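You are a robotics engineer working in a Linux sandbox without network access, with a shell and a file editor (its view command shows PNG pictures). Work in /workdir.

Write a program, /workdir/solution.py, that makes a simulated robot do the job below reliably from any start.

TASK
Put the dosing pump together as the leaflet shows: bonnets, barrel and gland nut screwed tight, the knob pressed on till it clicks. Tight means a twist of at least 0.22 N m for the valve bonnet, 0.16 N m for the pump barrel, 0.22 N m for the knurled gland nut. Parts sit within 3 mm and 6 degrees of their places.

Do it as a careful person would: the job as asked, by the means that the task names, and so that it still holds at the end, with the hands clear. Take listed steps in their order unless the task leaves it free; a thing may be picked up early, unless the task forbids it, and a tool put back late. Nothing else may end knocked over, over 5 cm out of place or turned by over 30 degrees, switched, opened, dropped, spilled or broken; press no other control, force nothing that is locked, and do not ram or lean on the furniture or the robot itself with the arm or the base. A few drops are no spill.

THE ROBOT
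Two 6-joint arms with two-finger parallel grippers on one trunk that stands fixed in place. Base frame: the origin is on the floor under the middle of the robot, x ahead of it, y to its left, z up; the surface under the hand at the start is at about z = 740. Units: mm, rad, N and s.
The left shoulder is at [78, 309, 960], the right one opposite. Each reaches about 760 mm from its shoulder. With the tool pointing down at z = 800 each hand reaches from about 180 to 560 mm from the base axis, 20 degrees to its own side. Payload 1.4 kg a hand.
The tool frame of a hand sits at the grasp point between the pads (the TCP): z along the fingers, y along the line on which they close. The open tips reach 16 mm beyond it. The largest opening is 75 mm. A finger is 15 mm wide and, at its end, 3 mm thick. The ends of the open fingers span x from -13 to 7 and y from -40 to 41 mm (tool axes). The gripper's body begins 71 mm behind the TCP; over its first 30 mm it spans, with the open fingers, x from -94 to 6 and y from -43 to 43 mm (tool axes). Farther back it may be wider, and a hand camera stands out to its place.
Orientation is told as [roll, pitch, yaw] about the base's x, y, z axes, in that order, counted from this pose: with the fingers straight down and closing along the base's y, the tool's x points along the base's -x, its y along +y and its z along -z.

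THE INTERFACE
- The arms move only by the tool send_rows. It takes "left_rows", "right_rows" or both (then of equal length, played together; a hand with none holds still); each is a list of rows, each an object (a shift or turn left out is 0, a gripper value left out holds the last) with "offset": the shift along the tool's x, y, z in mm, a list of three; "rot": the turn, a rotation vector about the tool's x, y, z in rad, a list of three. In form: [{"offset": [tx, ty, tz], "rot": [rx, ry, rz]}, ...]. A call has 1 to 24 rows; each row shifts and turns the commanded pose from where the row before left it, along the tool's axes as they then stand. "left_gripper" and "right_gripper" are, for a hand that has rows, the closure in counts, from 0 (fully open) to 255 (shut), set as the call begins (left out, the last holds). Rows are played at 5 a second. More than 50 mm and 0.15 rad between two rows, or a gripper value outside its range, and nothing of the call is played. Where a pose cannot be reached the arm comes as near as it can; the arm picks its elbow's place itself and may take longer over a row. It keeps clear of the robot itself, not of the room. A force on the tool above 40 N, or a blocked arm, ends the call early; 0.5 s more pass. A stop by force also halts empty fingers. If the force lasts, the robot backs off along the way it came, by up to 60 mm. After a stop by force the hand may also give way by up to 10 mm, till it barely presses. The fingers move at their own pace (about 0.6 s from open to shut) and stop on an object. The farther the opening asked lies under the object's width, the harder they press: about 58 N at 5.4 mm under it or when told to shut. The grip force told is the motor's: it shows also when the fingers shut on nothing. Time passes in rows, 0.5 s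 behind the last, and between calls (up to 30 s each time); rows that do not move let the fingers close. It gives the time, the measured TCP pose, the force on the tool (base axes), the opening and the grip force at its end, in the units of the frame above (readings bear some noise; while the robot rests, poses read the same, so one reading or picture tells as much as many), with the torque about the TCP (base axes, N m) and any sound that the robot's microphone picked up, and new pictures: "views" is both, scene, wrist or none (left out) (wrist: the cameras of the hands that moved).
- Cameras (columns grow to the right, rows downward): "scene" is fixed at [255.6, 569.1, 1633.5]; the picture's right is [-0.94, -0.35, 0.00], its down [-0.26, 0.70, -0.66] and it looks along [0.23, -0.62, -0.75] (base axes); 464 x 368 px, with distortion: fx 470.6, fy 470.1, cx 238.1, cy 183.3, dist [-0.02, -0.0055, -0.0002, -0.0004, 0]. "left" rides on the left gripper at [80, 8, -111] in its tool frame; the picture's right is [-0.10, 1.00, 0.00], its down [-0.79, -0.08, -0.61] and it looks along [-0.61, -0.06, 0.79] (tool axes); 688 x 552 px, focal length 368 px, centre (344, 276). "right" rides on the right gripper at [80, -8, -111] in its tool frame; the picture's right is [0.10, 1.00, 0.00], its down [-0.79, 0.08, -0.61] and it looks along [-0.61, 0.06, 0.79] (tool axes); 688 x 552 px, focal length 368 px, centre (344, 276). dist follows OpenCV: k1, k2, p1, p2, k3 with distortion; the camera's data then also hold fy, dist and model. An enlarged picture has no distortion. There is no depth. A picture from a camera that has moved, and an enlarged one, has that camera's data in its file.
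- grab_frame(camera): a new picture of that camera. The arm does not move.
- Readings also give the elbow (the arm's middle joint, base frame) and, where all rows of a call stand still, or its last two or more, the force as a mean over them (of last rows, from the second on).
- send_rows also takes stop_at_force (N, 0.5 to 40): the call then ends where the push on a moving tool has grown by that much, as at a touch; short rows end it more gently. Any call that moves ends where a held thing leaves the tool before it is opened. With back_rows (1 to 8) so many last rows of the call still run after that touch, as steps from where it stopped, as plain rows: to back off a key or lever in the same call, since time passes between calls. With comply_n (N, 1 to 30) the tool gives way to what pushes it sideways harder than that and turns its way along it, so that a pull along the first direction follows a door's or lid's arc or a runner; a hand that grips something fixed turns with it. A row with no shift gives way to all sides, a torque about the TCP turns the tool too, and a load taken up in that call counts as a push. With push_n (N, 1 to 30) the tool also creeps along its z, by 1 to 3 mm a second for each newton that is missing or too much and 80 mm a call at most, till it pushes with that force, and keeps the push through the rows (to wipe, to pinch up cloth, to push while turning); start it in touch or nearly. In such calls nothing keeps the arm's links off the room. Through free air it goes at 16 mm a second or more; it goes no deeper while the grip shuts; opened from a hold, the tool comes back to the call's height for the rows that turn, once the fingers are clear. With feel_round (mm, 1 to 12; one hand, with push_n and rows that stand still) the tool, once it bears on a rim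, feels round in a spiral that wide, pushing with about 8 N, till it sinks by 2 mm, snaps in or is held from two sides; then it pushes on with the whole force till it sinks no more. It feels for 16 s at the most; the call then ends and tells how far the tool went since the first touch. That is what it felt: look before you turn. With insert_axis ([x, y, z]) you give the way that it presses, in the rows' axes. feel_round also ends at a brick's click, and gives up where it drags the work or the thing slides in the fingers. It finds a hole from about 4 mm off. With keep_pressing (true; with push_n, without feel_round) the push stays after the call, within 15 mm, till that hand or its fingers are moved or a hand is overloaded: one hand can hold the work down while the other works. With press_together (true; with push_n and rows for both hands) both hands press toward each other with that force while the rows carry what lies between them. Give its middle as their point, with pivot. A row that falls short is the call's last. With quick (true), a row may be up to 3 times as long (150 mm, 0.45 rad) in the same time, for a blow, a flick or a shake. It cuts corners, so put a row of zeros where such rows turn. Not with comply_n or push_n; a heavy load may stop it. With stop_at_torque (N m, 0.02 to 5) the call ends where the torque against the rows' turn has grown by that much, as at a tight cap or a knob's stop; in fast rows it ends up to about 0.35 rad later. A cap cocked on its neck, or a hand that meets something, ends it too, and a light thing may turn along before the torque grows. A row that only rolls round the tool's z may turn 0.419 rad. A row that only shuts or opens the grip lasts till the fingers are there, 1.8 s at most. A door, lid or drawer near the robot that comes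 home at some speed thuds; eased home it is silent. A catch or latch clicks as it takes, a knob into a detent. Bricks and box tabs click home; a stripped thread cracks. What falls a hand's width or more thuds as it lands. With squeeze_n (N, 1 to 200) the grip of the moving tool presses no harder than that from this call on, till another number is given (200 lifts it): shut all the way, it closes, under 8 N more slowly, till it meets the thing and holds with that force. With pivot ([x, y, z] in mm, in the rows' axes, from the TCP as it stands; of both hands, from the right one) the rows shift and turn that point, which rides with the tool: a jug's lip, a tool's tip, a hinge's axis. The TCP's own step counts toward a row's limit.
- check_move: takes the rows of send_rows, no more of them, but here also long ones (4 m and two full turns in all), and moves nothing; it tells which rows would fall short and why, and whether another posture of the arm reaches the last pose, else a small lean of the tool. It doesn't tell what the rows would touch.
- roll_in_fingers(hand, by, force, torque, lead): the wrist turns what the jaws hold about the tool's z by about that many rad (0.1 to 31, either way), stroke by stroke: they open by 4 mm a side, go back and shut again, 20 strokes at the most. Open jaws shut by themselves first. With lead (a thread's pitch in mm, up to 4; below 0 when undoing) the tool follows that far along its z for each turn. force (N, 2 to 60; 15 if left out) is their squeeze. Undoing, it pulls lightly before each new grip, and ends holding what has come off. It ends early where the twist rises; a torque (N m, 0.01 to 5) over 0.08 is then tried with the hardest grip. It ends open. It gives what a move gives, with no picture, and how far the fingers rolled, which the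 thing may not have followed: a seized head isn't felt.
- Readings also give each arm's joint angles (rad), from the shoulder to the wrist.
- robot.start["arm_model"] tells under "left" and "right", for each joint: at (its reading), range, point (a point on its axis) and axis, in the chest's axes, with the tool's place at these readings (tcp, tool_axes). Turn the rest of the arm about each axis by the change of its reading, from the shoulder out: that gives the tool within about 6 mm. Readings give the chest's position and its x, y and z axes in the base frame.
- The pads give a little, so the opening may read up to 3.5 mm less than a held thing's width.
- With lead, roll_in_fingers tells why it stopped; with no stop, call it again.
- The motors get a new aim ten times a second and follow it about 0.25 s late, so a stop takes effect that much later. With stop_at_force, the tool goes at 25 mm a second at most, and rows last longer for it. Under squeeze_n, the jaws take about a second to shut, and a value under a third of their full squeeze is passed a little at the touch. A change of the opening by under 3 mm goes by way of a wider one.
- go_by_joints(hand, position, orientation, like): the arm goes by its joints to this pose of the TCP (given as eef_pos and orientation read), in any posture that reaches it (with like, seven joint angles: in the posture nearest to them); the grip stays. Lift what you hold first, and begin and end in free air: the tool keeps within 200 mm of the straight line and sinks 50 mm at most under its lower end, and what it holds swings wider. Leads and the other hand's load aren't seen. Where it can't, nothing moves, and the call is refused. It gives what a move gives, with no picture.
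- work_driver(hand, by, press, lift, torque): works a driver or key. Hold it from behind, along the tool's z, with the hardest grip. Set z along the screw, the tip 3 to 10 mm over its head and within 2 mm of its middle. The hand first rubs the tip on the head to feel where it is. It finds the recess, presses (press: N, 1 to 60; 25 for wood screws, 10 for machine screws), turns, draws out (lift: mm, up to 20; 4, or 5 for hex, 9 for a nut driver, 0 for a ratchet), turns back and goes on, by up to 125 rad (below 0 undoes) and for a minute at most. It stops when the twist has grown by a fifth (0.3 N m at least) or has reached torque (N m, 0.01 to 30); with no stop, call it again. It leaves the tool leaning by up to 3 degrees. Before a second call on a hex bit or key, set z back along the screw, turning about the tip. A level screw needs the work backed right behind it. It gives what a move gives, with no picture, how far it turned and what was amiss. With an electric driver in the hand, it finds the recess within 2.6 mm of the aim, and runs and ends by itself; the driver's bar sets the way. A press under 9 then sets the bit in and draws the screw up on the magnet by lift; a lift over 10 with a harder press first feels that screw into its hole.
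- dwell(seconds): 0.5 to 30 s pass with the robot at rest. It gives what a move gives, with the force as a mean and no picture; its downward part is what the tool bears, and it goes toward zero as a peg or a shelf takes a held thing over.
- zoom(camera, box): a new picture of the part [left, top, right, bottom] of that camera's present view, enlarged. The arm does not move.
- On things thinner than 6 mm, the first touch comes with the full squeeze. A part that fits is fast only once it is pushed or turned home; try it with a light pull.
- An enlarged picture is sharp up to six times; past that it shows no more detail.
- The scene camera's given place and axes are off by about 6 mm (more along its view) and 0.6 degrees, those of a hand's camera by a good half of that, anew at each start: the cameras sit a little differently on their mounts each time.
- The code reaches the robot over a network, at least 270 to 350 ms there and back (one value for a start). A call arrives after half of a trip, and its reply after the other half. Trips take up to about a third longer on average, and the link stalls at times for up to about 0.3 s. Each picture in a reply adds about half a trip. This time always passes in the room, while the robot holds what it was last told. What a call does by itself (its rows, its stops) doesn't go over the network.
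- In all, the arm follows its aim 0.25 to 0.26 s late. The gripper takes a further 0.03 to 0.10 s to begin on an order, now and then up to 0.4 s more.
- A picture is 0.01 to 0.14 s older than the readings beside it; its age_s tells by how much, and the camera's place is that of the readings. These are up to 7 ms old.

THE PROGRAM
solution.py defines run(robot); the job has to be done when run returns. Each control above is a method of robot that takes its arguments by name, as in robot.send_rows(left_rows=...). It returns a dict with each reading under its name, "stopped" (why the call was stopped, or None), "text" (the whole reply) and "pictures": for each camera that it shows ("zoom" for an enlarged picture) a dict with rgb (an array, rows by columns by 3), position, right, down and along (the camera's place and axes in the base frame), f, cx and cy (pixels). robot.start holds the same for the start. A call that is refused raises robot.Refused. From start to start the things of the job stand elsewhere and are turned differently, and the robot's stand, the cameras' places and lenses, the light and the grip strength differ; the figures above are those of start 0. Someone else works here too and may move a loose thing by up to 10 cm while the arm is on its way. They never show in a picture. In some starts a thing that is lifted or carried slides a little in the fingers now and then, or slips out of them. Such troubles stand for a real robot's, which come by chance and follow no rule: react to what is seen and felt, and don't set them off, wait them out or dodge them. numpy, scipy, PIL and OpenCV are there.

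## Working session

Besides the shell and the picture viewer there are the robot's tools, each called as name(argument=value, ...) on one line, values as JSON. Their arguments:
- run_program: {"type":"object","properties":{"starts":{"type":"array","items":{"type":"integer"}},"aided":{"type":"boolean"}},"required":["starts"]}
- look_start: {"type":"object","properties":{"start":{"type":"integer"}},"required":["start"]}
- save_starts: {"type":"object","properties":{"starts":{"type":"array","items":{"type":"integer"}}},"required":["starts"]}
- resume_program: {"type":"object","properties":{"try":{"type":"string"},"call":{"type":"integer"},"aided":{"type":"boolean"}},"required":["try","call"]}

Start 0 reads:
t: 0.0
left_eef_pos: [281.4, 432.9, 975.5]
left_orientation: [0.003, 0.012, 0.009]
left_ft_force: [0.3, 0.5, 0.1]
left_wrist_torque: [-0.04, 0.04, 0.01]
left_gripper_width: 75.0
left_finger_force: 0.0
left_joint angles: [-0.461, 0.103, 0.0, 1.737, 1.311, 1.58, -0.452]
left_elbow: [102.2, 319.8, 1223.9]
right_eef_pos: [297.5, -147.3, 979.0]
right_orientation: [0.014, 0.0, 0.009]
right_ft_force: [-0.4, 0.2, -0.2]
right_wrist_torque: [0.03, 0.01, -0.04]
right_gripper_width: 75.0
right_finger_force: 0.0
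right_joint angles: [0.492, 0.178, 0.0, 1.635, 1.321, 1.557, 0.482]
right_elbow: [123.7, -267.7, 1219.1]
chest position: [0.2, -0.3, 959.8]
chest axes: [[1.0, -0.0004, 0.0], [0.0004, 1.0, 0.0], [0.0, 0.0, 1.0]]
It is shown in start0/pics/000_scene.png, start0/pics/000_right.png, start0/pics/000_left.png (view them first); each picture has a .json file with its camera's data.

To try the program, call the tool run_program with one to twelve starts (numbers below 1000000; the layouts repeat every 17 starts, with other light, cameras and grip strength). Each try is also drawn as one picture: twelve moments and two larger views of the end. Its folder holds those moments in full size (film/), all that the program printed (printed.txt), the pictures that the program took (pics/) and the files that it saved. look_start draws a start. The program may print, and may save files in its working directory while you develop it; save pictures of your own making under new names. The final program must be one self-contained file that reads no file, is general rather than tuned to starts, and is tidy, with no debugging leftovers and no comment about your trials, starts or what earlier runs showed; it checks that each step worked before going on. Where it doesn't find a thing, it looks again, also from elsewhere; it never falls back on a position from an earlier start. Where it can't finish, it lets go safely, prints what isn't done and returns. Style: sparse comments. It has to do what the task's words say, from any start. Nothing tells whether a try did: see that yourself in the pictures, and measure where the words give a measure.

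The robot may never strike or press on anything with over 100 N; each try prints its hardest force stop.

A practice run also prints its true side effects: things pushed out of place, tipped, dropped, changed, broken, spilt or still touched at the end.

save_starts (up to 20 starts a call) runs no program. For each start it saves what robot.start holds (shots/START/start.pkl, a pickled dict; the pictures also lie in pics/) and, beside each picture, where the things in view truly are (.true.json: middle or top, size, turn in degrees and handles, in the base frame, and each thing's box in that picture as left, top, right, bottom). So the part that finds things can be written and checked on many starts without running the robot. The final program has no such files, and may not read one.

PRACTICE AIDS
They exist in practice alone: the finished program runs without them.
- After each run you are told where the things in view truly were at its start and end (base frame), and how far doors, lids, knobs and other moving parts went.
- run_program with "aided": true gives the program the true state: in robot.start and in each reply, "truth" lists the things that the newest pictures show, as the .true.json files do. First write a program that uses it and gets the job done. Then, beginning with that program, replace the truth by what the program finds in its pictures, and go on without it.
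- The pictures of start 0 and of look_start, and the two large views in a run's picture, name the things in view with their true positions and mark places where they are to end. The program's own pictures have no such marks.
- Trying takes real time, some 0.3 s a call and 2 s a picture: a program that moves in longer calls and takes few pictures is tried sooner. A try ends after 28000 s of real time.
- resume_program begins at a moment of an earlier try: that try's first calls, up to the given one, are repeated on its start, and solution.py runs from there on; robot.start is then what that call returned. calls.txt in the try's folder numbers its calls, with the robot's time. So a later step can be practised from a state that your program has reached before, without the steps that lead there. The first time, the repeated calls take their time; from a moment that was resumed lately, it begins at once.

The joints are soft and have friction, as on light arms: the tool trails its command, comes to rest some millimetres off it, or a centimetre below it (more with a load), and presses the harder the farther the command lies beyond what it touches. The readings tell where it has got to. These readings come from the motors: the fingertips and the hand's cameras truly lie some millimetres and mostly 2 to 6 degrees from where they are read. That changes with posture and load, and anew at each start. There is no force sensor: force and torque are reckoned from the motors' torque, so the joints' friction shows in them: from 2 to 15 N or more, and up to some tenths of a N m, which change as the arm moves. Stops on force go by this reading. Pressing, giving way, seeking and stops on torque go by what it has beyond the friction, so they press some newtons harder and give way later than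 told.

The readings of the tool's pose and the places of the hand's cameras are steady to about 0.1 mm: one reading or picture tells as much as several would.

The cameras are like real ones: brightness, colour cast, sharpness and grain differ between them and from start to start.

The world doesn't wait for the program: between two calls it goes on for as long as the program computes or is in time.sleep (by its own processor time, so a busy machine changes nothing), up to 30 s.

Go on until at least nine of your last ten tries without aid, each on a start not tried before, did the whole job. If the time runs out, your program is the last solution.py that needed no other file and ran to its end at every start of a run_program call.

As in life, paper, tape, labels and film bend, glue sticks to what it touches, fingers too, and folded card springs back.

```bash
cd /workdir; ls -laR . | head -50; for f in start0/pics/*.json; do echo $f; cat $f; echo; done; nproc; free -g; python3 -V
```

```text
.:
total 16
drwxr-xr-x  4 agent agent 4096 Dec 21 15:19 .
drwxr-xr-x 22 root  root  4096 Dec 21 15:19 ..
drwxr-xr-x  2 agent agent 4096 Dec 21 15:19 pics
drwxr-xr-x  3 agent agent 4096 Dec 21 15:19 start0

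./pics:
total 8
drwxr-xr-x 2 agent agent 4096 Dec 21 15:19 .
drwxr-xr-x 4 agent agent 4096 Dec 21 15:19 ..

./start0:
total 12
drwxr-xr-x 3 agent agent 4096 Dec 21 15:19 .
drwxr-xr-x 4 agent agent 4096 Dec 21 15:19 ..
drwxr-xr-x 2 agent agent 4096 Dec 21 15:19 pics

./start0/pics:
total 1132
drwxr-xr-x 2 agent agent   4096 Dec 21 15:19 .
drwxr-xr-x 3 agent agent   4096 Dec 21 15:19 ..
-rw-r--r-- 1 agent agent    195 Jan  1  1970 000_left.json
-rw-r--r-- 1 agent agent 441847 Jan  1  1970 000_left.png
-rw-r--r-- 1 agent agent    196 Jan  1  1970 000_right.json
-rw-r--r-- 1 agent agent 440998 Jan  1  1970 000_right.png
-rw-r--r-- 1 agent agent    276 Jan  1  1970 000_scene.json
-rw-r--r-- 1 agent agent 253275 Jan  1  1970 000_scene.png
start0/pics/000_left.json
{"position": [203.1, 440.3, 1087.0], "right": [0.0895, 0.996, 0.0018], "down": [0.7959, -0.0726, 0.6011], "along": [0.5989, -0.0525, -0.7991], "f": 368.3, "cx": 344.0, "cy": 276.0, "age_s": 0.04}
start0/pics/000_right.json
{"position": [217.4, -157.5, 1090.4], "right": [-0.1062, 0.9942, 0.0142], "down": [0.7872, 0.0753, 0.612], "along": [0.6075, 0.0761, -0.7907], "f": 368.3, "cx": 344.0, "cy": 276.0, "age_s": 0.024}
start0/pics/000_scene.json
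{"position": [255.6, 569.1, 1633.5], "right": [-0.9374, -0.3481, 0.0], "down": [-0.2602, 0.7007, -0.6643], "along": [0.2313, -0.6228, -0.7475], "f": 470.6, "cx": 238.1, "cy": 183.3, "fy": 470.1, "dist": [-0.02, -0.0055, -0.0002, -0.0004, 0], "model": "radial", "age_s": 0.052}
2
               total        used        free      shared  buff/cache   available
Mem:               3           0           3           0           0           3
Swap:              0           0           0
Python 3.13.15
```

View /workdir/start0/pics/000_scene.png

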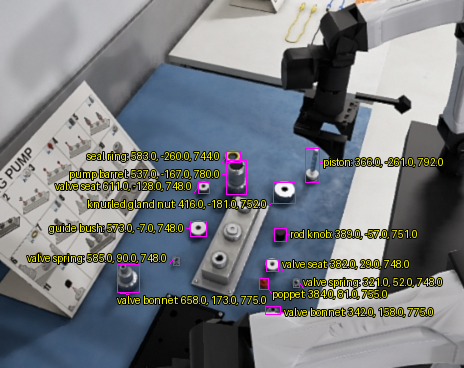

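View /workdir/start0/pics/000_right.png

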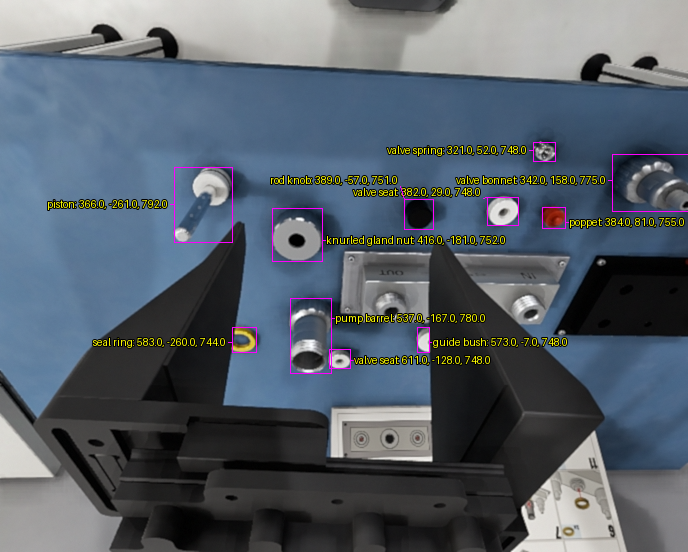

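View /workdir/start0/pics/000_left.png

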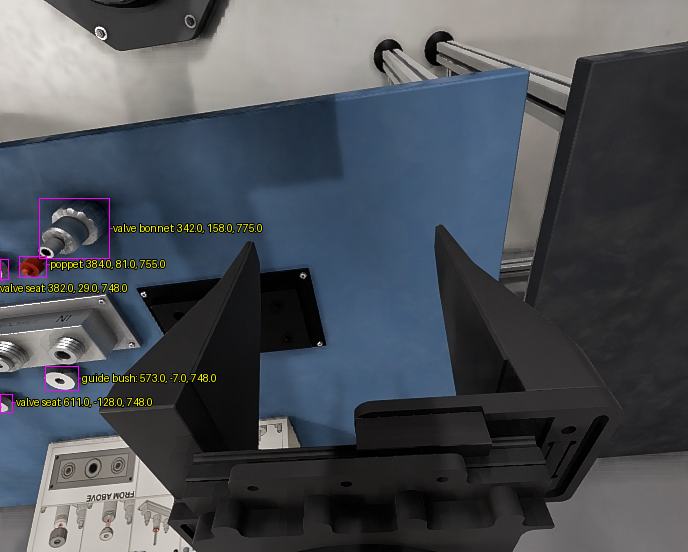

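save_starts(starts=[0,1,2,3,4,5,6,7,8,9,10,11,12,13,14,15,16])

```text
shots/0: start.pkl, pics/000_scene.true.json, pics/000_right.true.json, pics/000_left.true.json
shots/1: start.pkl, pics/000_scene.true.json, pics/000_right.true.json, pics/000_left.true.json
shots/2: start.pkl, pics/000_scene.true.json, pics/000_right.true.json, pics/000_left.true.json
shots/3: start.pkl, pics/000_scene.true.json, pics/000_right.true.json, pics/000_left.true.json
shots/4: start.pkl, pics/000_scene.true.json, pics/000_right.true.json, pics/000_left.true.json
shots/5: start.pkl, pics/000_scene.true.json, pics/000_right.true.json, pics/000_left.true.json
shots/6: start.pkl, pics/000_scene.true.json, pics/000_right.true.json, pics/000_left.true.json
shots/7: start.pkl, pics/000_scene.true.json, pics/000_right.true.json, pics/000_left.true.json
shots/8: start.pkl, pics/000_scene.true.json, pics/000_right.true.json, pics/000_left.true.json
shots/9: start.pkl, pics/000_scene.true.json, pics/000_right.true.json, pics/000_left.true.json
shots/10: start.pkl, pics/000_scene.true.json, pics/000_right.true.json, pics/000_left.true.json
shots/11: start.pkl, pics/000_scene.true.json, pics/000_right.true.json, pics/000_left.true.json
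shots/12: start.pkl, pics/000_scene.true.json, pics/000_right.true.json, pics/000_left.true.json
shots/13: start.pkl, pics/000_scene.true.json, pics/000_right.true.json, pics/000_left.true.json
shots/14: start.pkl, pics/000_scene.true.json, pics/000_right.true.json, pics/000_left.true.json
shots/15: start.pkl, pics/000_scene.true.json, pics/000_right.true.json, pics/000_left.true.json
shots/16: start.pkl, pics/000_scene.true.json, pics/000_right.true.json, pics/000_left.true.json
```

```bash
cd /workdir; ls -R shots | head -40; cat shots/0/pics/*scene*.true.json; pip list 2>/dev/null
```

```text
shots:
0
1
10
11
12
13
14
15
16
2
3
4
5
6
7
8
9

shots/0:
pics
start.pkl

shots/0/pics:
000_left.json
000_left.png
000_left.true.json
000_right.json
000_right.png
000_right.true.json
000_scene.json
000_scene.png
000_scene.true.json

shots/1:
pics
start.pkl

shots/1/pics:
000_left.json
{"time_s": 0.0, "things": [{"name": "valve seat", "centre": [382.0, 29.0, 748.0], "size": [28.0, 28.0, 17.0], "yaw": -52.0, "tilt": 0, "foot_top_z": [740.0, 757.0], "box": [266, 259, 278, 271]}, {"name": "valve spring", "centre": [321.0, 52.0, 748.0], "size": [14.0, 13.0, 16.0], "yaw": 102.0, "tilt": 0, "foot_top_z": [740.0, 756.0], "box": [293, 279, 299, 287]}, {"name": "valve seat", "centre": [611.0, -128.0, 748.0], "size": [28.0, 28.0, 17.0], "yaw": 37.0, "tilt": 0, "foot_top_z": [740.0, 757.0], "box": [198, 182, 209, 193]}, {"name": "poppet", "centre": [384.0, 81.0, 755.0], "size": [19.0, 19.0, 30.0], "yaw": 91.0, "tilt": 0, "foot_top_z": [740.0, 770.0], "box": [259, 278, 268, 289]}, {"name": "valve spring", "centre": [585.0, 90.0, 748.0], "size": [14.0, 13.0, 16.0], "yaw": 163.0, "tilt": 0, "foot_top_z": [740.0, 756.0], "box": [173, 257, 179, 265]}, {"name": "seal ring", "centre": [583.0, -260.0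, 744.0], "size": [39.0, 39.0, 8.0], "yaw": -148.0, "tilt": 0, "foot_top_z": [740.0, 748.0], "box": [226, 151, 240, 162]}, {"name": "piston", "centre": [366.0, -261.0, 792.0], "size": [32.0, 32.0, 105.0], "yaw": 98.0, "tilt": 0, "foot_top_z": [740.0, 845.0], "box": [305, 148, 319, 182]}, {"name": "guide bush", "centre": [573.0, -7.0, 748.0], "size": [38.0, 38.0, 15.0], "yaw": 117.0, "tilt": 0, "foot_top_z": [740.0, 755.0], "box": [190, 221, 206, 236]}, {"name": "valve bonnet", "centre": [342.0, 158.0, 775.0], "size": [42.0, 42.0, 70.0], "yaw": 86.0, "tilt": 0, "foot_top_z": [740.0, 809.0], "box": [265, 306, 280, 314]}, {"name": "valve bonnet", "centre": [658.0, 173.0, 775.0], "size": [42.0, 42.0, 70.0], "yaw": 162.0, "tilt": 0, "foot_top_z": [740.0, 809.0], "box": [117, 264, 139, 292]}, {"name": "pump barrel", "centre": [537.0, -167.0, 780.0], "size": [51.0, 51.0, 80.0], "yaw": -19.0, "tilt": 0, "foot_top_z": [740.0, 820.0], "box": [226, 160, 246, 194]}, {"name": "knurled gland nut", "centre": [416.0, -181.0, 752.0], "size": [51.0, 51.0, 25.0], "yaw": -114.0, "tilt": 0, "foot_top_z": [740.0, 765.0], "box": [273, 182, 295, 203]}, {"name": "rod knob", "centre": [389.0, -57.0, 751.0], "size": [26.0, 26.0, 22.0], "yaw": 104.0, "tilt": 0, "foot_top_z": [740.0, 762.0], "box": [274, 228, 286, 241]}]}
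```

```bash
cd /workdir; mkdir -p v; python3 -c "
from PIL import Image
W,H=464,368
for k,rng in enumerate([range(0,9),range(9,17)]):
    im=Image.new('RGB',(W*3,H*3))
    for j,i in enumerate(rng):
        im.paste(Image.open(f'shots/{i}/pics/000_scene.png'),((j%3)*W,(j//3)*H))
    im.save(f'v/scenes{k}.png')
"
```

```text
(no output)
```

View /workdir/v/scenes0.png

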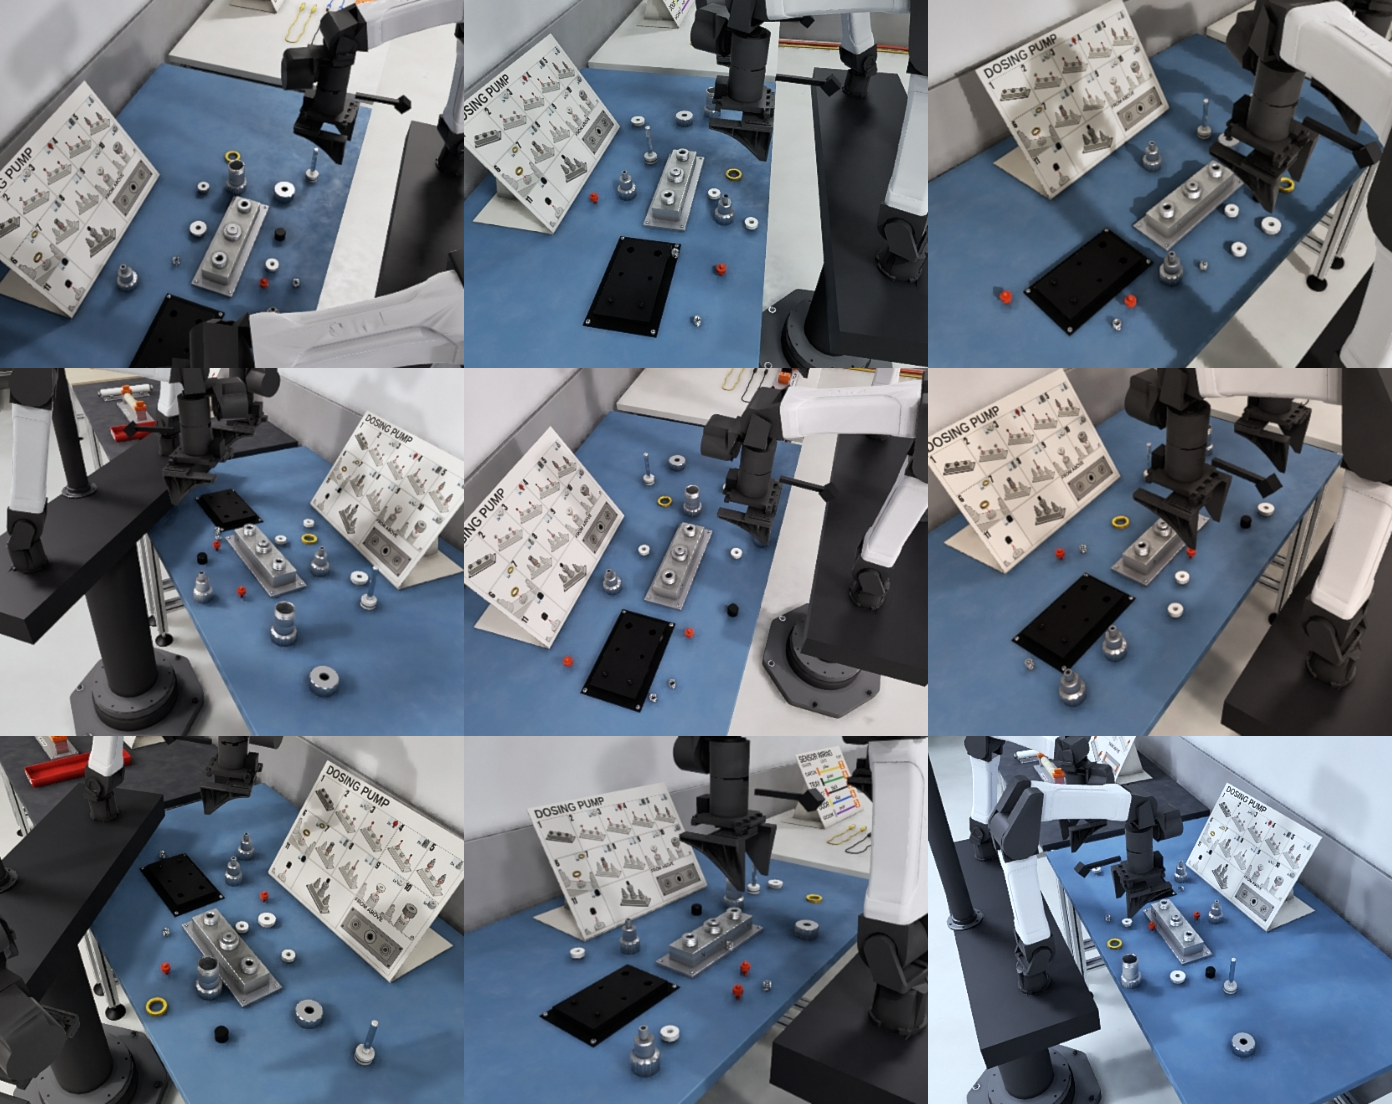

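View /workdir/v/scenes1.png

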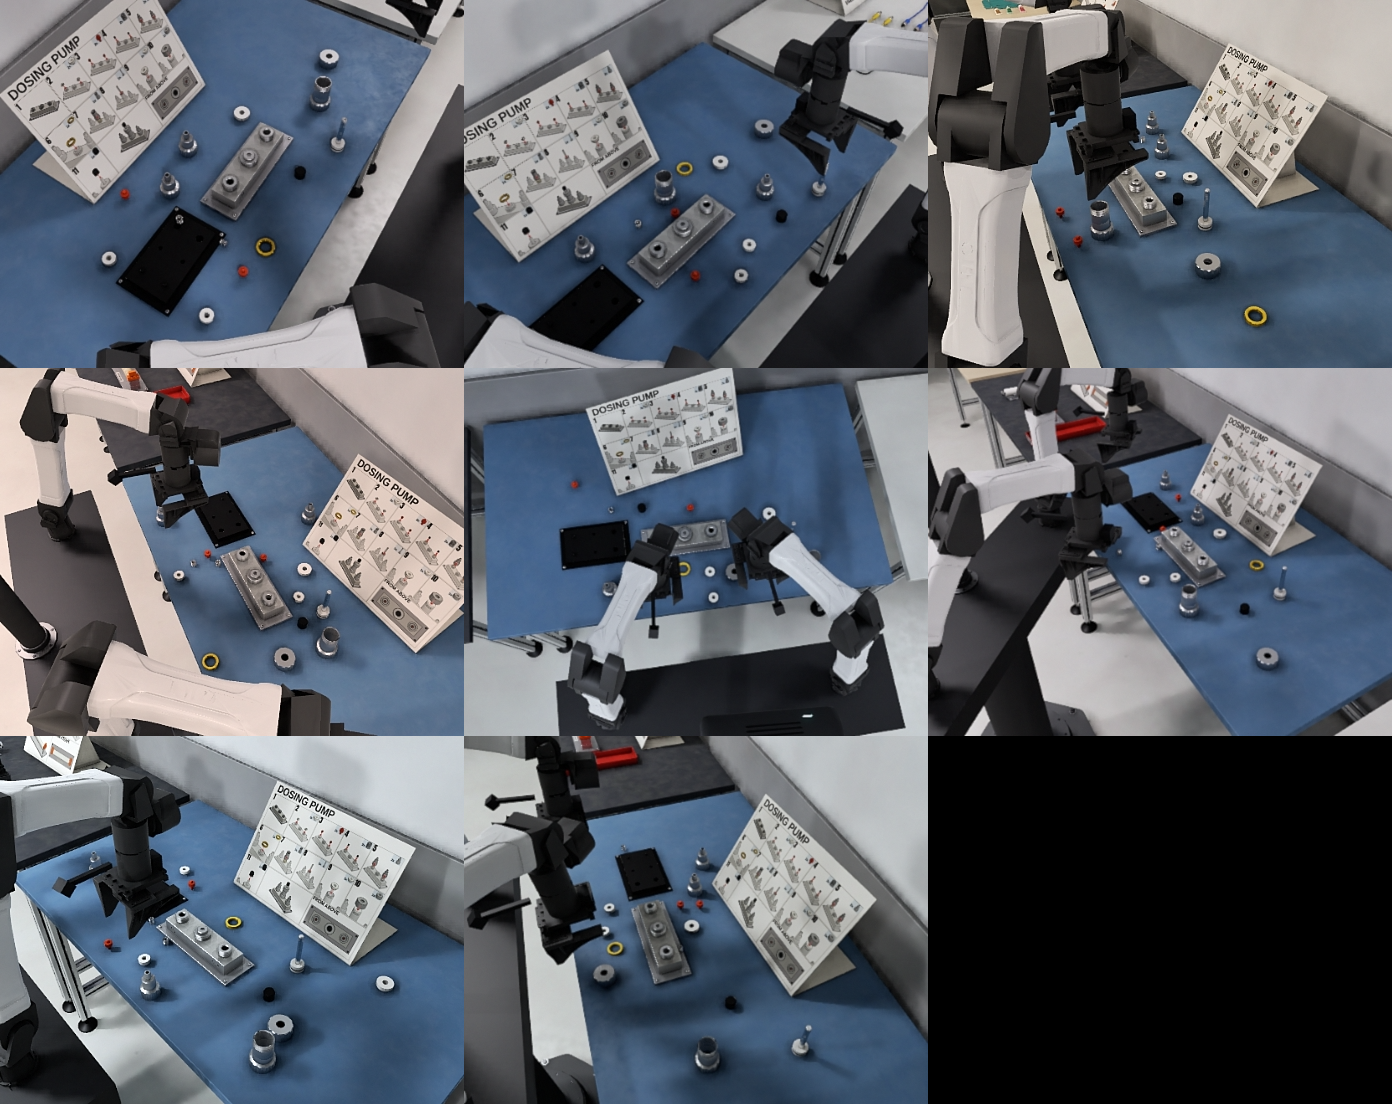

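```bash
cd /workdir; cat > solution.py <<'EOF'
def run(robot):
    for box in [[0,0,200,200],[0,40,90,130],[50,0,140,90],[40,60,130,150],[100,30,190,120],[40,110,130,200],[200,110,300,220]]:
        r=robot.zoom(camera="scene",box=box)
        p=r["pictures"]["zoom"]
        print({a:(b.shape if a=='rgb' else b) for a,b in p.items()})
    print(r["text"])
    print([x for x in dir(robot)])
EOF
python3 - <<'EOF'
import json,glob
for s in range(17):
    seen={}
    for f in sorted(glob.glob(f'/workdir/shots/{s}/pics/*.true.json')):
        for t in json.load(open(f))['things']:
            seen[(t['name'],tuple(t['centre']))]=t
    print(s,len(seen),'; '.join(f"{k[0]} {int(k[1][0])},{int(k[1][1])},{int(k[1][2])} t{seen[k]['tilt']}" for k in sorted(seen)))
    print('   sizes',{k[0]:seen[k]['size'] for k in seen})
EOF
```

```text
0 13 guide bush 573,-7,748 t0; knurled gland nut 416,-181,752 t0; piston 366,-261,792 t0; poppet 384,81,755 t0; pump barrel 537,-167,780 t0; rod knob 389,-57,751 t0; seal ring 583,-260,744 t0; valve bonnet 342,158,775 t0; valve bonnet 658,173,775 t0; valve seat 382,29,748 t0; valve seat 611,-128,748 t0; valve spring 321,52,748 t0; valve spring 585,90,748 t0
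   sizes {'valve seat': [28.0, 28.0, 17.0], 'valve spring': [14.0, 13.0, 16.0], 'poppet': [19.0, 19.0, 30.0], 'seal ring': [39.0, 39.0, 8.0], 'piston': [32.0, 32.0, 105.0], 'guide bush': [38.0, 38.0, 15.0], 'valve bonnet': [42.0, 42.0, 70.0], 'pump barrel': [51.0, 51.0, 80.0], 'knurled gland nut': [51.0, 51.0, 25.0], 'rod knob': [26.0, 26.0, 22.0]}
1 14 guide bush 656,-216,748 t0; knurled gland nut 525,-247,752 t0; piston 574,-50,792 t0; poppet 348,277,755 t0; poppet 660,126,755 t0; pump barrel 451,-309,780 t0; rod knob 312,-178,751 t0; seal ring 356,-25,744 t0; valve bonnet 361,126,775 t0; valve bonnet 594,86,775 t0; valve seat 301,141,748 t0; valve seat 393,61,748 t0; valve spring 376,386,748 t0; valve spring 445,248,751 t0
   sizes {'valve seat': [28.0, 28.0, 17.0], 'poppet': [19.0, 19.0, 30.0], 'valve spring': [14.0, 13.0, 16.0], 'seal ring': [39.0, 39.0, 8.0], 'piston': [32.0, 32.0, 105.0], 'guide bush': [38.0, 38.0, 15.0], 'valve bonnet': [42.0, 42.0, 70.0], 'pump barrel': [51.0, 51.0, 80.0], 'knurled gland nut': [51.0, 51.0, 25.0], 'rod knob': [26.0, 26.0, 22.0]}
2 14 guide bush 372,-7,748 t0; knurled gland nut 593,-157,752 t0; piston 664,-152,792 t0; poppet 454,313,755 t0; poppet 623,455,755 t0; pump barrel 601,-273,780 t0; rod knob 439,-61,751 t0; seal ring 418,-133,744 t0; valve bonnet 444,217,775 t0; valve bonnet 680,16,775 t0; valve seat 384,88,748 t0; valve seat 455,15,748 t0; valve spring 411,162,748 t0; valve spring 443,357,748 t0
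   sizes {'valve seat': [28.0, 28.0, 17.0], 'poppet': [19.0, 19.0, 30.0], 'valve spring': [14.0, 13.0, 16.0], 'seal ring': [39.0, 39.0, 8.0], 'piston': [32.0, 32.0, 105.0], 'guide bush': [38.0, 38.0, 15.0], 'valve bonnet': [42.0, 42.0, 70.0], 'pump barrel': [51.0, 51.0, 80.0], 'knurled gland nut': [51.0, 51.0, 25.0], 'rod knob': [26.0, 26.0, 22.0]}
3 15 guide bush 681,31,748 t0; knurled gland nut 667,-291,752 t0; leaflet 701,251,873 t0; piston 712,-46,792 t0; poppet 325,29,755 t0; poppet 446,-117,755 t0; pump barrel 567,-203,780 t0; rod knob 310,-28,751 t0; seal ring 532,157,744 t0; valve bonnet 367,-148,775 t0; valve bonnet 587,34,775 t0; valve seat 467,116,748 t0; valve seat 514,222,748 t0; valve spring 293,105,748 t0; valve spring 309,75,747 t90
   sizes {'valve seat': [28.0, 28.0, 17.0], 'poppet': [19.0, 19.0, 30.0], 'valve spring': [14.0, 13.0, 16.0], 'seal ring': [39.0, 39.0, 8.0], 'piston': [32.0, 32.0, 105.0], 'guide bush': [38.0, 38.0, 15.0], 'valve bonnet': [42.0, 42.0, 70.0], 'pump barrel': [51.0, 51.0, 80.0], 'knurled gland nut': [51.0, 51.0, 25.0], 'rod knob': [26.0, 26.0, 22.0], 'leaflet': [420.0, 193.0, 265.0]}
4 14 guide bush 438,-55,748 t0; knurled gland nut 623,-118,752 t0; piston 679,-21,792 t0; poppet 399,437,755 t0; poppet 620,576,755 t0; pump barrel 516,57,780 t0; rod knob 324,347,751 t0; seal ring 603,48,744 t0; valve bonnet 306,114,775 t0; valve bonnet 616,367,775 t0; valve seat 358,181,748 t0; valve seat 587,241,748 t0; valve spring 398,553,748 t0; valve spring 424,592,748 t0
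   sizes {'valve seat': [28.0, 28.0, 17.0], 'poppet': [19.0, 19.0, 30.0], 'valve spring': [14.0, 13.0, 16.0], 'seal ring': [39.0, 39.0, 8.0], 'piston': [32.0, 32.0, 105.0], 'guide bush': [38.0, 38.0, 15.0], 'valve bonnet': [42.0, 42.0, 70.0], 'pump barrel': [51.0, 51.0, 80.0], 'knurled gland nut': [51.0, 51.0, 25.0], 'rod knob': [26.0, 26.0, 22.0]}
5 14 guide bush 341,-132,748 t0; knurled gland nut 506,-109,752 t0; piston 658,-99,792 t0; poppet 409,104,755 t0; poppet 642,262,755 t0; pump barrel 607,-296,780 t0; rod knob 360,-61,751 t0; seal ring 609,94,744 t0; valve bonnet 395,389,775 t0; valve bonnet 400,496,775 t0; valve seat 353,256,748 t0; valve seat 388,175,748 t0; valve spring 501,495,748 t0; valve spring 619,216,748 t0
   sizes {'valve seat': [28.0, 28.0, 17.0], 'poppet': [19.0, 19.0, 30.0], 'valve spring': [14.0, 13.0, 16.0], 'seal ring': [39.0, 39.0, 8.0], 'piston': [32.0, 32.0, 105.0], 'guide bush': [38.0, 38.0, 15.0], 'valve bonnet': [42.0, 42.0, 70.0], 'pump barrel': [51.0, 51.0, 80.0], 'knurled gland nut': [51.0, 51.0, 25.0], 'rod knob': [26.0, 26.0, 22.0]}
6 15 guide bush 505,144,748 t0; knurled gland nut 633,-89,752 t0; leaflet 691,249,873 t0; piston 740,-149,792 t0; poppet 339,-53,755 t0; poppet 484,215,755 t0; pump barrel 435,-72,780 t0; rod knob 487,-171,751 t0; seal ring 351,-139,744 t0; valve bonnet 395,271,775 t0; valve bonnet 400,380,775 t0; valve seat 457,105,748 t0; valve seat 571,47,748 t0; valve spring 192,320,748 t0; valve spring 301,52,748 t0
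   sizes {'valve seat': [28.0, 28.0, 17.0], 'poppet': [19.0, 19.0, 30.0], 'valve spring': [14.0, 13.0, 16.0], 'seal ring': [39.0, 39.0, 8.0], 'piston': [32.0, 32.0, 105.0], 'guide bush': [38.0, 38.0, 15.0], 'valve bonnet': [42.0, 42.0, 70.0], 'pump barrel': [51.0, 51.0, 80.0], 'knurled gland nut': [51.0, 51.0, 25.0], 'rod knob': [26.0, 26.0, 22.0], 'leaflet': [420.0, 193.0, 265.0]}
7 14 guide bush 549,-281,748 t0; knurled gland nut 352,-67,752 t0; piston 576,-212,792 t0; poppet 336,234,755 t0; poppet 369,159,755 t0; pump barrel 569,-106,780 t0; rod knob 614,-14,751 t0; seal ring 424,-260,744 t0; valve bonnet 348,458,775 t0; valve bonnet 614,214,775 t0; valve seat 360,390,748 t0; valve seat 673,303,748 t0; valve spring 311,177,748 t0; valve spring 442,101,756 t0
   sizes {'valve seat': [28.0, 28.0, 17.0], 'poppet': [19.0, 19.0, 30.0], 'valve spring': [14.0, 13.0, 16.0], 'seal ring': [39.0, 39.0, 8.0], 'piston': [32.0, 32.0, 105.0], 'guide bush': [38.0, 38.0, 15.0], 'valve bonnet': [42.0, 42.0, 70.0], 'pump barrel': [51.0, 51.0, 80.0], 'knurled gland nut': [51.0, 51.0, 25.0], 'rod knob': [26.0, 26.0, 22.0]}
8 14 guide bush 405,-321,748 t0; knurled gland nut 440,-574,752 t0; piston 509,-408,792 t0; poppet 428,-111,755 t0; poppet 567,-123,755 t0; pump barrel 296,-277,780 t0; rod knob 489,-342,751 t0; seal ring 308,-126,744 t0; valve bonnet 616,-147,775 t0; valve bonnet 620,87,775 t0; valve seat 371,-62,748 t0; valve seat 384,243,748 t0; valve spring 330,-13,748 t0; valve spring 592,32,747 t90
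   sizes {'valve seat': [28.0, 28.0, 17.0], 'poppet': [19.0, 19.0, 30.0], 'valve spring': [14.0, 13.0, 16.0], 'seal ring': [39.0, 39.0, 8.0], 'piston': [32.0, 32.0, 105.0], 'guide bush': [38.0, 38.0, 15.0], 'valve bonnet': [42.0, 42.0, 70.0], 'pump barrel': [51.0, 51.0, 80.0], 'knurled gland nut': [51.0, 51.0, 25.0], 'rod knob': [26.0, 26.0, 22.0]}
9 14 guide bush 581,-176,748 t0; knurled gland nut 483,-452,752 t0; piston 341,-214,792 t0; poppet 362,175,755 t0; poppet 676,157,755 t0; pump barrel 437,-311,780 t0; rod knob 378,-98,751 t0; seal ring 354,99,744 t0; valve bonnet 602,91,775 t0; valve bonnet 633,-22,775 t0; valve seat 375,286,748 t0; valve seat 610,293,748 t0; valve spring 432,138,748 t103; valve spring 535,148,766 t0
   sizes {'valve seat': [28.0, 28.0, 17.0], 'poppet': [19.0, 19.0, 30.0], 'valve spring': [14.0, 13.0, 16.0], 'seal ring': [39.0, 39.0, 8.0], 'piston': [32.0, 32.0, 105.0], 'guide bush': [38.0, 38.0, 15.0], 'valve bonnet': [42.0, 42.0, 70.0], 'pump barrel': [51.0, 51.0, 80.0], 'knurled gland nut': [51.0, 51.0, 25.0], 'rod knob': [26.0, 26.0, 22.0]}
10 14 guide bush 570,-278,748 t0; knurled gland nut 561,-447,752 t0; piston 336,-373,792 t0; poppet 395,8,755 t0; poppet 541,-82,755 t0; pump barrel 600,-109,780 t0; rod knob 355,-246,751 t0; seal ring 626,-205,744 t0; valve bonnet 429,-277,775 t0; valve bonnet 615,124,775 t0; valve seat 325,-59,748 t0; valve seat 360,-131,748 t0; valve spring 477,339,748 t0; valve spring 587,-7,748 t0
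   sizes {'valve seat': [28.0, 28.0, 17.0], 'poppet': [19.0, 19.0, 30.0], 'valve spring': [14.0, 13.0, 16.0], 'seal ring': [39.0, 39.0, 8.0], 'piston': [32.0, 32.0, 105.0], 'guide bush': [38.0, 38.0, 15.0], 'valve bonnet': [42.0, 42.0, 70.0], 'pump barrel': [51.0, 51.0, 80.0], 'knurled gland nut': [51.0, 51.0, 25.0], 'rod knob': [26.0, 26.0, 22.0]}
11 14 guide bush 593,219,748 t0; knurled gland nut 475,-78,752 t0; piston 537,41,792 t0; poppet 247,215,755 t0; poppet 258,100,755 t0; pump barrel 317,119,780 t0; rod knob 522,150,751 t0; seal ring 496,-217,744 t0; valve bonnet 578,366,775 t0; valve bonnet 612,513,775 t0; valve seat 376,535,748 t0; valve seat 526,261,748 t0; valve spring 342,308,748 t0; valve spring 560,467,748 t0
   sizes {'valve seat': [28.0, 28.0, 17.0], 'poppet': [19.0, 19.0, 30.0], 'valve spring': [14.0, 13.0, 16.0], 'seal ring': [39.0, 39.0, 8.0], 'piston': [32.0, 32.0, 105.0], 'guide bush': [38.0, 38.0, 15.0], 'valve bonnet': [42.0, 42.0, 70.0], 'pump barrel': [51.0, 51.0, 80.0], 'knurled gland nut': [51.0, 51.0, 25.0], 'rod knob': [26.0, 26.0, 22.0]}
12 14 guide bush 632,-15,748 t0; knurled gland nut 454,-225,752 t0; piston 607,-152,792 t0; poppet 407,145,755 t0; poppet 544,65,755 t0; pump barrel 561,-241,780 t0; rod knob 543,-158,751 t0; seal ring 293,-154,744 t0; valve bonnet 335,331,775 t0; valve bonnet 743,151,775 t0; valve seat 308,111,748 t0; valve seat 571,-88,748 t0; valve spring 360,137,748 t0; valve spring 423,108,748 t0
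   sizes {'valve seat': [28.0, 28.0, 17.0], 'poppet': [19.0, 19.0, 30.0], 'valve spring': [14.0, 13.0, 16.0], 'seal ring': [39.0, 39.0, 8.0], 'piston': [32.0, 32.0, 105.0], 'guide bush': [38.0, 38.0, 15.0], 'valve bonnet': [42.0, 42.0, 70.0], 'pump barrel': [51.0, 51.0, 80.0], 'knurled gland nut': [51.0, 51.0, 25.0], 'rod knob': [26.0, 26.0, 22.0]}
13 13 guide bush 577,-216,748 t0; knurled gland nut 409,-79,752 t0; piston 505,-261,792 t0; poppet 628,21,755 t0; poppet 752,365,755 t0; pump barrel 408,-306,780 t0; rod knob 651,168,751 t0; seal ring 442,67,744 t0; valve bonnet 400,140,775 t0; valve bonnet 409,287,775 t0; valve seat 343,-8,748 t0; valve seat 421,-8,748 t0; valve spring 364,199,748 t0
   sizes {'valve seat': [28.0, 28.0, 17.0], 'poppet': [19.0, 19.0, 30.0], 'valve spring': [14.0, 13.0, 16.0], 'seal ring': [39.0, 39.0, 8.0], 'piston': [32.0, 32.0, 105.0], 'guide bush': [38.0, 38.0, 15.0], 'valve bonnet': [42.0, 42.0, 70.0], 'pump barrel': [51.0, 51.0, 80.0], 'knurled gland nut': [51.0, 51.0, 25.0], 'rod knob': [26.0, 26.0, 22.0]}
14 14 guide bush 522,509,748 t0; knurled gland nut 718,43,752 t0; piston 728,278,792 t0; poppet 346,472,755 t0; poppet 348,670,755 t0; pump barrel 502,161,780 t0; rod knob 644,197,751 t0; seal ring 652,390,744 t0; valve bonnet 281,747,775 t0; valve bonnet 438,563,775 t0; valve seat 356,237,748 t0; valve seat 438,269,748 t0; valve spring 245,342,748 t0; valve spring 351,400,748 t0
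   sizes {'valve seat': [28.0, 28.0, 17.0], 'poppet': [19.0, 19.0, 30.0], 'valve spring': [14.0, 13.0, 16.0], 'seal ring': [39.0, 39.0, 8.0], 'piston': [32.0, 32.0, 105.0], 'guide bush': [38.0, 38.0, 15.0], 'valve bonnet': [42.0, 42.0, 70.0], 'pump barrel': [51.0, 51.0, 80.0], 'knurled gland nut': [51.0, 51.0, 25.0], 'rod knob': [26.0, 26.0, 22.0]}
15 14 guide bush 752,-570,748 t0; knurled gland nut 493,-492,752 t0; piston 649,-400,792 t0; poppet 365,-53,755 t0; poppet 659,-3,755 t0; pump barrel 415,-517,780 t0; rod knob 540,-415,751 t0; seal ring 646,-187,744 t0; valve bonnet 357,-233,775 t0; valve bonnet 505,239,775 t0; valve seat 400,-149,748 t0; valve seat 690,67,748 t0; valve spring 476,-128,748 t0; valve spring 494,-43,748 t0
   sizes {'valve seat': [28.0, 28.0, 17.0], 'poppet': [19.0, 19.0, 30.0], 'valve spring': [14.0, 13.0, 16.0], 'seal ring': [39.0, 39.0, 8.0], 'piston': [32.0, 32.0, 105.0], 'guide bush': [38.0, 38.0, 15.0], 'valve bonnet': [42.0, 42.0, 70.0], 'pump barrel': [51.0, 51.0, 80.0], 'knurled gland nut': [51.0, 51.0, 25.0], 'rod knob': [26.0, 26.0, 22.0]}
16 14 guide bush 577,110,748 t0; knurled gland nut 331,30,752 t0; piston 690,-287,792 t0; poppet 570,190,755 t0; poppet 622,174,755 t0; pump barrel 494,-246,780 t0; rod knob 590,-137,751 t0; seal ring 370,108,744 t0; valve bonnet 628,239,775 t0; valve bonnet 687,339,775 t0; valve seat 353,167,748 t0; valve seat 382,245,748 t0; valve spring 473,499,748 t0; valve spring 525,45,756 t0
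   sizes {'valve seat': [28.0, 28.0, 17.0], 'poppet': [19.0, 19.0, 30.0], 'valve spring': [14.0, 13.0, 16.0], 'seal ring': [39.0, 39.0, 8.0], 'piston': [32.0, 32.0, 105.0], 'guide bush': [38.0, 38.0, 15.0], 'valve bonnet': [42.0, 42.0, 70.0], 'pump barrel': [51.0, 51.0, 80.0], 'knurled gland nut': [51.0, 51.0, 25.0], 'rod knob': [26.0, 26.0, 22.0]}
```

run_program(starts=[9])

```text
start 9: the program ran to its end; ended at 4 s after 7 calls; force stops 0; side effects: none; picture: runs/002_start9/film.png
truly, at the start (base frame, mm): valve seat middle [375.0, 286.0, 748.0], turned 92.0 degrees; poppet middle [362.0, 175.0, 755.0], turned 103.0 degrees; valve spring middle [535.0, 148.0, 766.0], turned 13.0 degrees; valve seat middle [610.0, 293.0, 748.0], turned 155.0 degrees; poppet middle [676.0, 157.0, 755.0], turned -136.0 degrees; valve spring middle [432.0, 138.0, 748.0], turned -117.0 degrees; seal ring middle [354.0, 99.0, 744.0], turned 173.0 degrees; piston middle [341.0, -214.0, 792.0], turned 167.0 degrees; guide bush middle [581.0, -176.0, 748.0], turned -19.0 degrees; valve bonnet middle [602.0, 91.0, 775.0], turned -133.0 degrees; valve bonnet middle [633.0, -22.0, 775.0], turned 177.0 degrees; pump barrel middle [437.0, -311.0, 780.0], turned -96.0 degrees; knurled gland nut middle [483.0, -452.0, 752.0], turned 164.0 degrees; rod knob middle [378.0, -98.0, 751.0], turned 109.0 degrees
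truly, at the end (base frame, mm): valve seat middle [375.0, 286.0, 748.0], turned 92.0 degrees; poppet middle [362.0, 175.0, 755.0], turned 103.0 degrees; valve spring middle [535.0, 148.0, 766.0], turned 13.0 degrees; valve seat middle [610.0, 293.0, 748.0], turned 155.0 degrees; poppet middle [676.0, 157.0, 755.0], turned -136.0 degrees; valve spring middle [432.0, 138.0, 748.0], turned -117.0 degrees; seal ring middle [354.0, 99.0, 744.0], turned 173.0 degrees; piston middle [341.0, -214.0, 792.0], turned 167.0 degrees; guide bush middle [581.0, -176.0, 748.0], turned -19.0 degrees; valve bonnet middle [602.0, 91.0, 775.0], turned -133.0 degrees; valve bonnet middle [633.0, -22.0, 775.0], turned 177.0 degrees; pump barrel middle [437.0, -311.0, 780.0], turned -96.0 degrees; knurled gland nut middle [483.0, -452.0, 752.0], turned 164.0 degrees; rod knob middle [378.0, -98.0, 751.0], turned 109.0 degrees
{'position': array([ 169.4,  499.2, 1702.8]), 'right': array([-0.8522, -0.5233,  0.    ]), 'down': array([-0.4416,  0.7192, -0.5364]), 'along': array([ 0.2807, -0.4571, -0.8439]), 'f': 927.4, 'cx': 448.3, 'cy': 342.5, 'age_s': 0.071, 'rgb': (374, 464, 3)}
{'position': array([ 169.4,  499.2, 1702.8]), 'right': array([-0.8522, -0.5233,  0.    ]), 'down': array([-0.4416,  0.7192, -0.5364]), 'along': array([ 0.2807, -0.4571, -0.8439]), 'f': 2056.0, 'cx': 993.9, 'cy': 593.2, 'age_s': 0.068, 'rgb': (374, 464, 3)}
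{'position': array([ 169.4,  499.2, 1702.8]), 'right': array([-0.8522, -0.5233,  0.    ]), 'down': array([-0.4416,  0.7192, -0.5364]), 'along': array([ 0.2807, -0.4571, -0.8439]), 'f': 2056.0, 'cx': 822.5, 'cy': 758.2, 'age_s': 0.064, 'rgb': (374, 464, 3)}
{'position': array([ 169.4,  499.2, 1702.8]), 'right': array([-0.8522, -0.5233,  0.    ]), 'down': array([-0.4416,  0.7192, -0.5364]), 'along': array([ 0.2807, -0.4571, -0.8439]), 'f': 2063.6, 'cx': 865.5, 'cy': 511.2, 'age_s': 0.087, 'rgb': (374, 464, 3)}
{'position': array([ 169.4,  499.2, 1702.8]), 'right': array([-0.8522, -0.5233,  0.    ]), 'down': array([-0.4416,  0.7192, -0.5364]), 'along': array([ 0.2807, -0.4571, -0.8439]), 'f': 2065.5, 'cx': 617.3, 'cy': 635.5, 'age_s': 0.044, 'rgb': (374, 464, 3)}
{'position': array([ 169.4,  499.2, 1702.8]), 'right': array([-0.8522, -0.5233,  0.    ]), 'down': array([-0.4416,  0.7192, -0.5364]), 'along': array([ 0.2807, -0.4571, -0.8439]), 'f': 2067.5, 'cx': 866.4, 'cy': 304.2, 'age_s': 0.067, 'rgb': (374, 464, 3)}
{'position': array([ 169.4,  499.2, 1702.8]), 'right': array([-0.8522, -0.5233,  0.    ]), 'down': array([-0.4416,  0.7192, -0.5364]), 'along': array([ 0.2807, -0.4571, -0.8439]), 'f': 1697.1, 'cx': 191.5, 'cy': 248.9, 'age_s': 0.044, 'rgb': (374, 464, 3)}
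3.39 times; it has an f, cx and cy of its own
['Refused', '__class__', '__delattr__', '__dict__', '__dir__', '__doc__', '__eq__', '__firstlineno__', '__format__', '__ge__', '__getattr__', '__getattribute__', '__getstate__', '__gt__', '__hash__', '__init__', '__init_subclass__', '__le__', '__lt__', '__module__', '__ne__', '__new__', '__reduce__', '__reduce_ex__', '__repr__', '__setattr__', '__sizeof__', '__static_attributes__', '__str__', '__subclasshook__', '__weakref__', '_answer', '_n', 'start']
```

```bash
cd /workdir; ls -R runs/002_start9; cat runs/002_start9/calls.txt; python3 -c "
from PIL import Image
import glob
fs=sorted(glob.glob('runs/002_start9/pics/*zoom*.png'))
print(fs)
W,H=464,374
im=Image.new('RGB',(W*3,H*2))
for j,f in enumerate(fs[1:]):
    im.paste(Image.open(f),((j%3)*W,(j//3)*H))
im.save('v/z.png')
"
```

```text
runs/002_start9:
calls.txt
film
film.png
pics
printed.txt
solution.py

runs/002_start9/film:
00_0s.png
01_0s.png
02_0s.png
03_0s.png
04_0s.png
05_0s.png
06_4s.png
07_4s.png
08_4s.png
09_4s.png
10_4s.png
11_4s.png

runs/002_start9/pics:
000_left.json
000_left.png
000_right.json
000_right.png
000_scene.json
000_scene.png
001_zoom.json
001_zoom.png
002_zoom.json
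002_zoom.png
003_zoom.json
003_zoom.png
004_zoom.json
004_zoom.png
005_zoom.json
005_zoom.png
006_zoom.json
006_zoom.png
007_zoom.json
007_zoom.png
1 0.2 s zoom
2 0.8 s zoom
3 1.3 s zoom
4 1.8 s zoom
5 2.3 s zoom
6 2.8 s zoom
7 3.3 s zoom
['runs/002_start9/pics/001_zoom.png', 'runs/002_start9/pics/002_zoom.png', 'runs/002_start9/pics/003_zoom.png', 'runs/002_start9/pics/004_zoom.png', 'runs/002_start9/pics/005_zoom.png', 'runs/002_start9/pics/006_zoom.png', 'runs/002_start9/pics/007_zoom.png']
```

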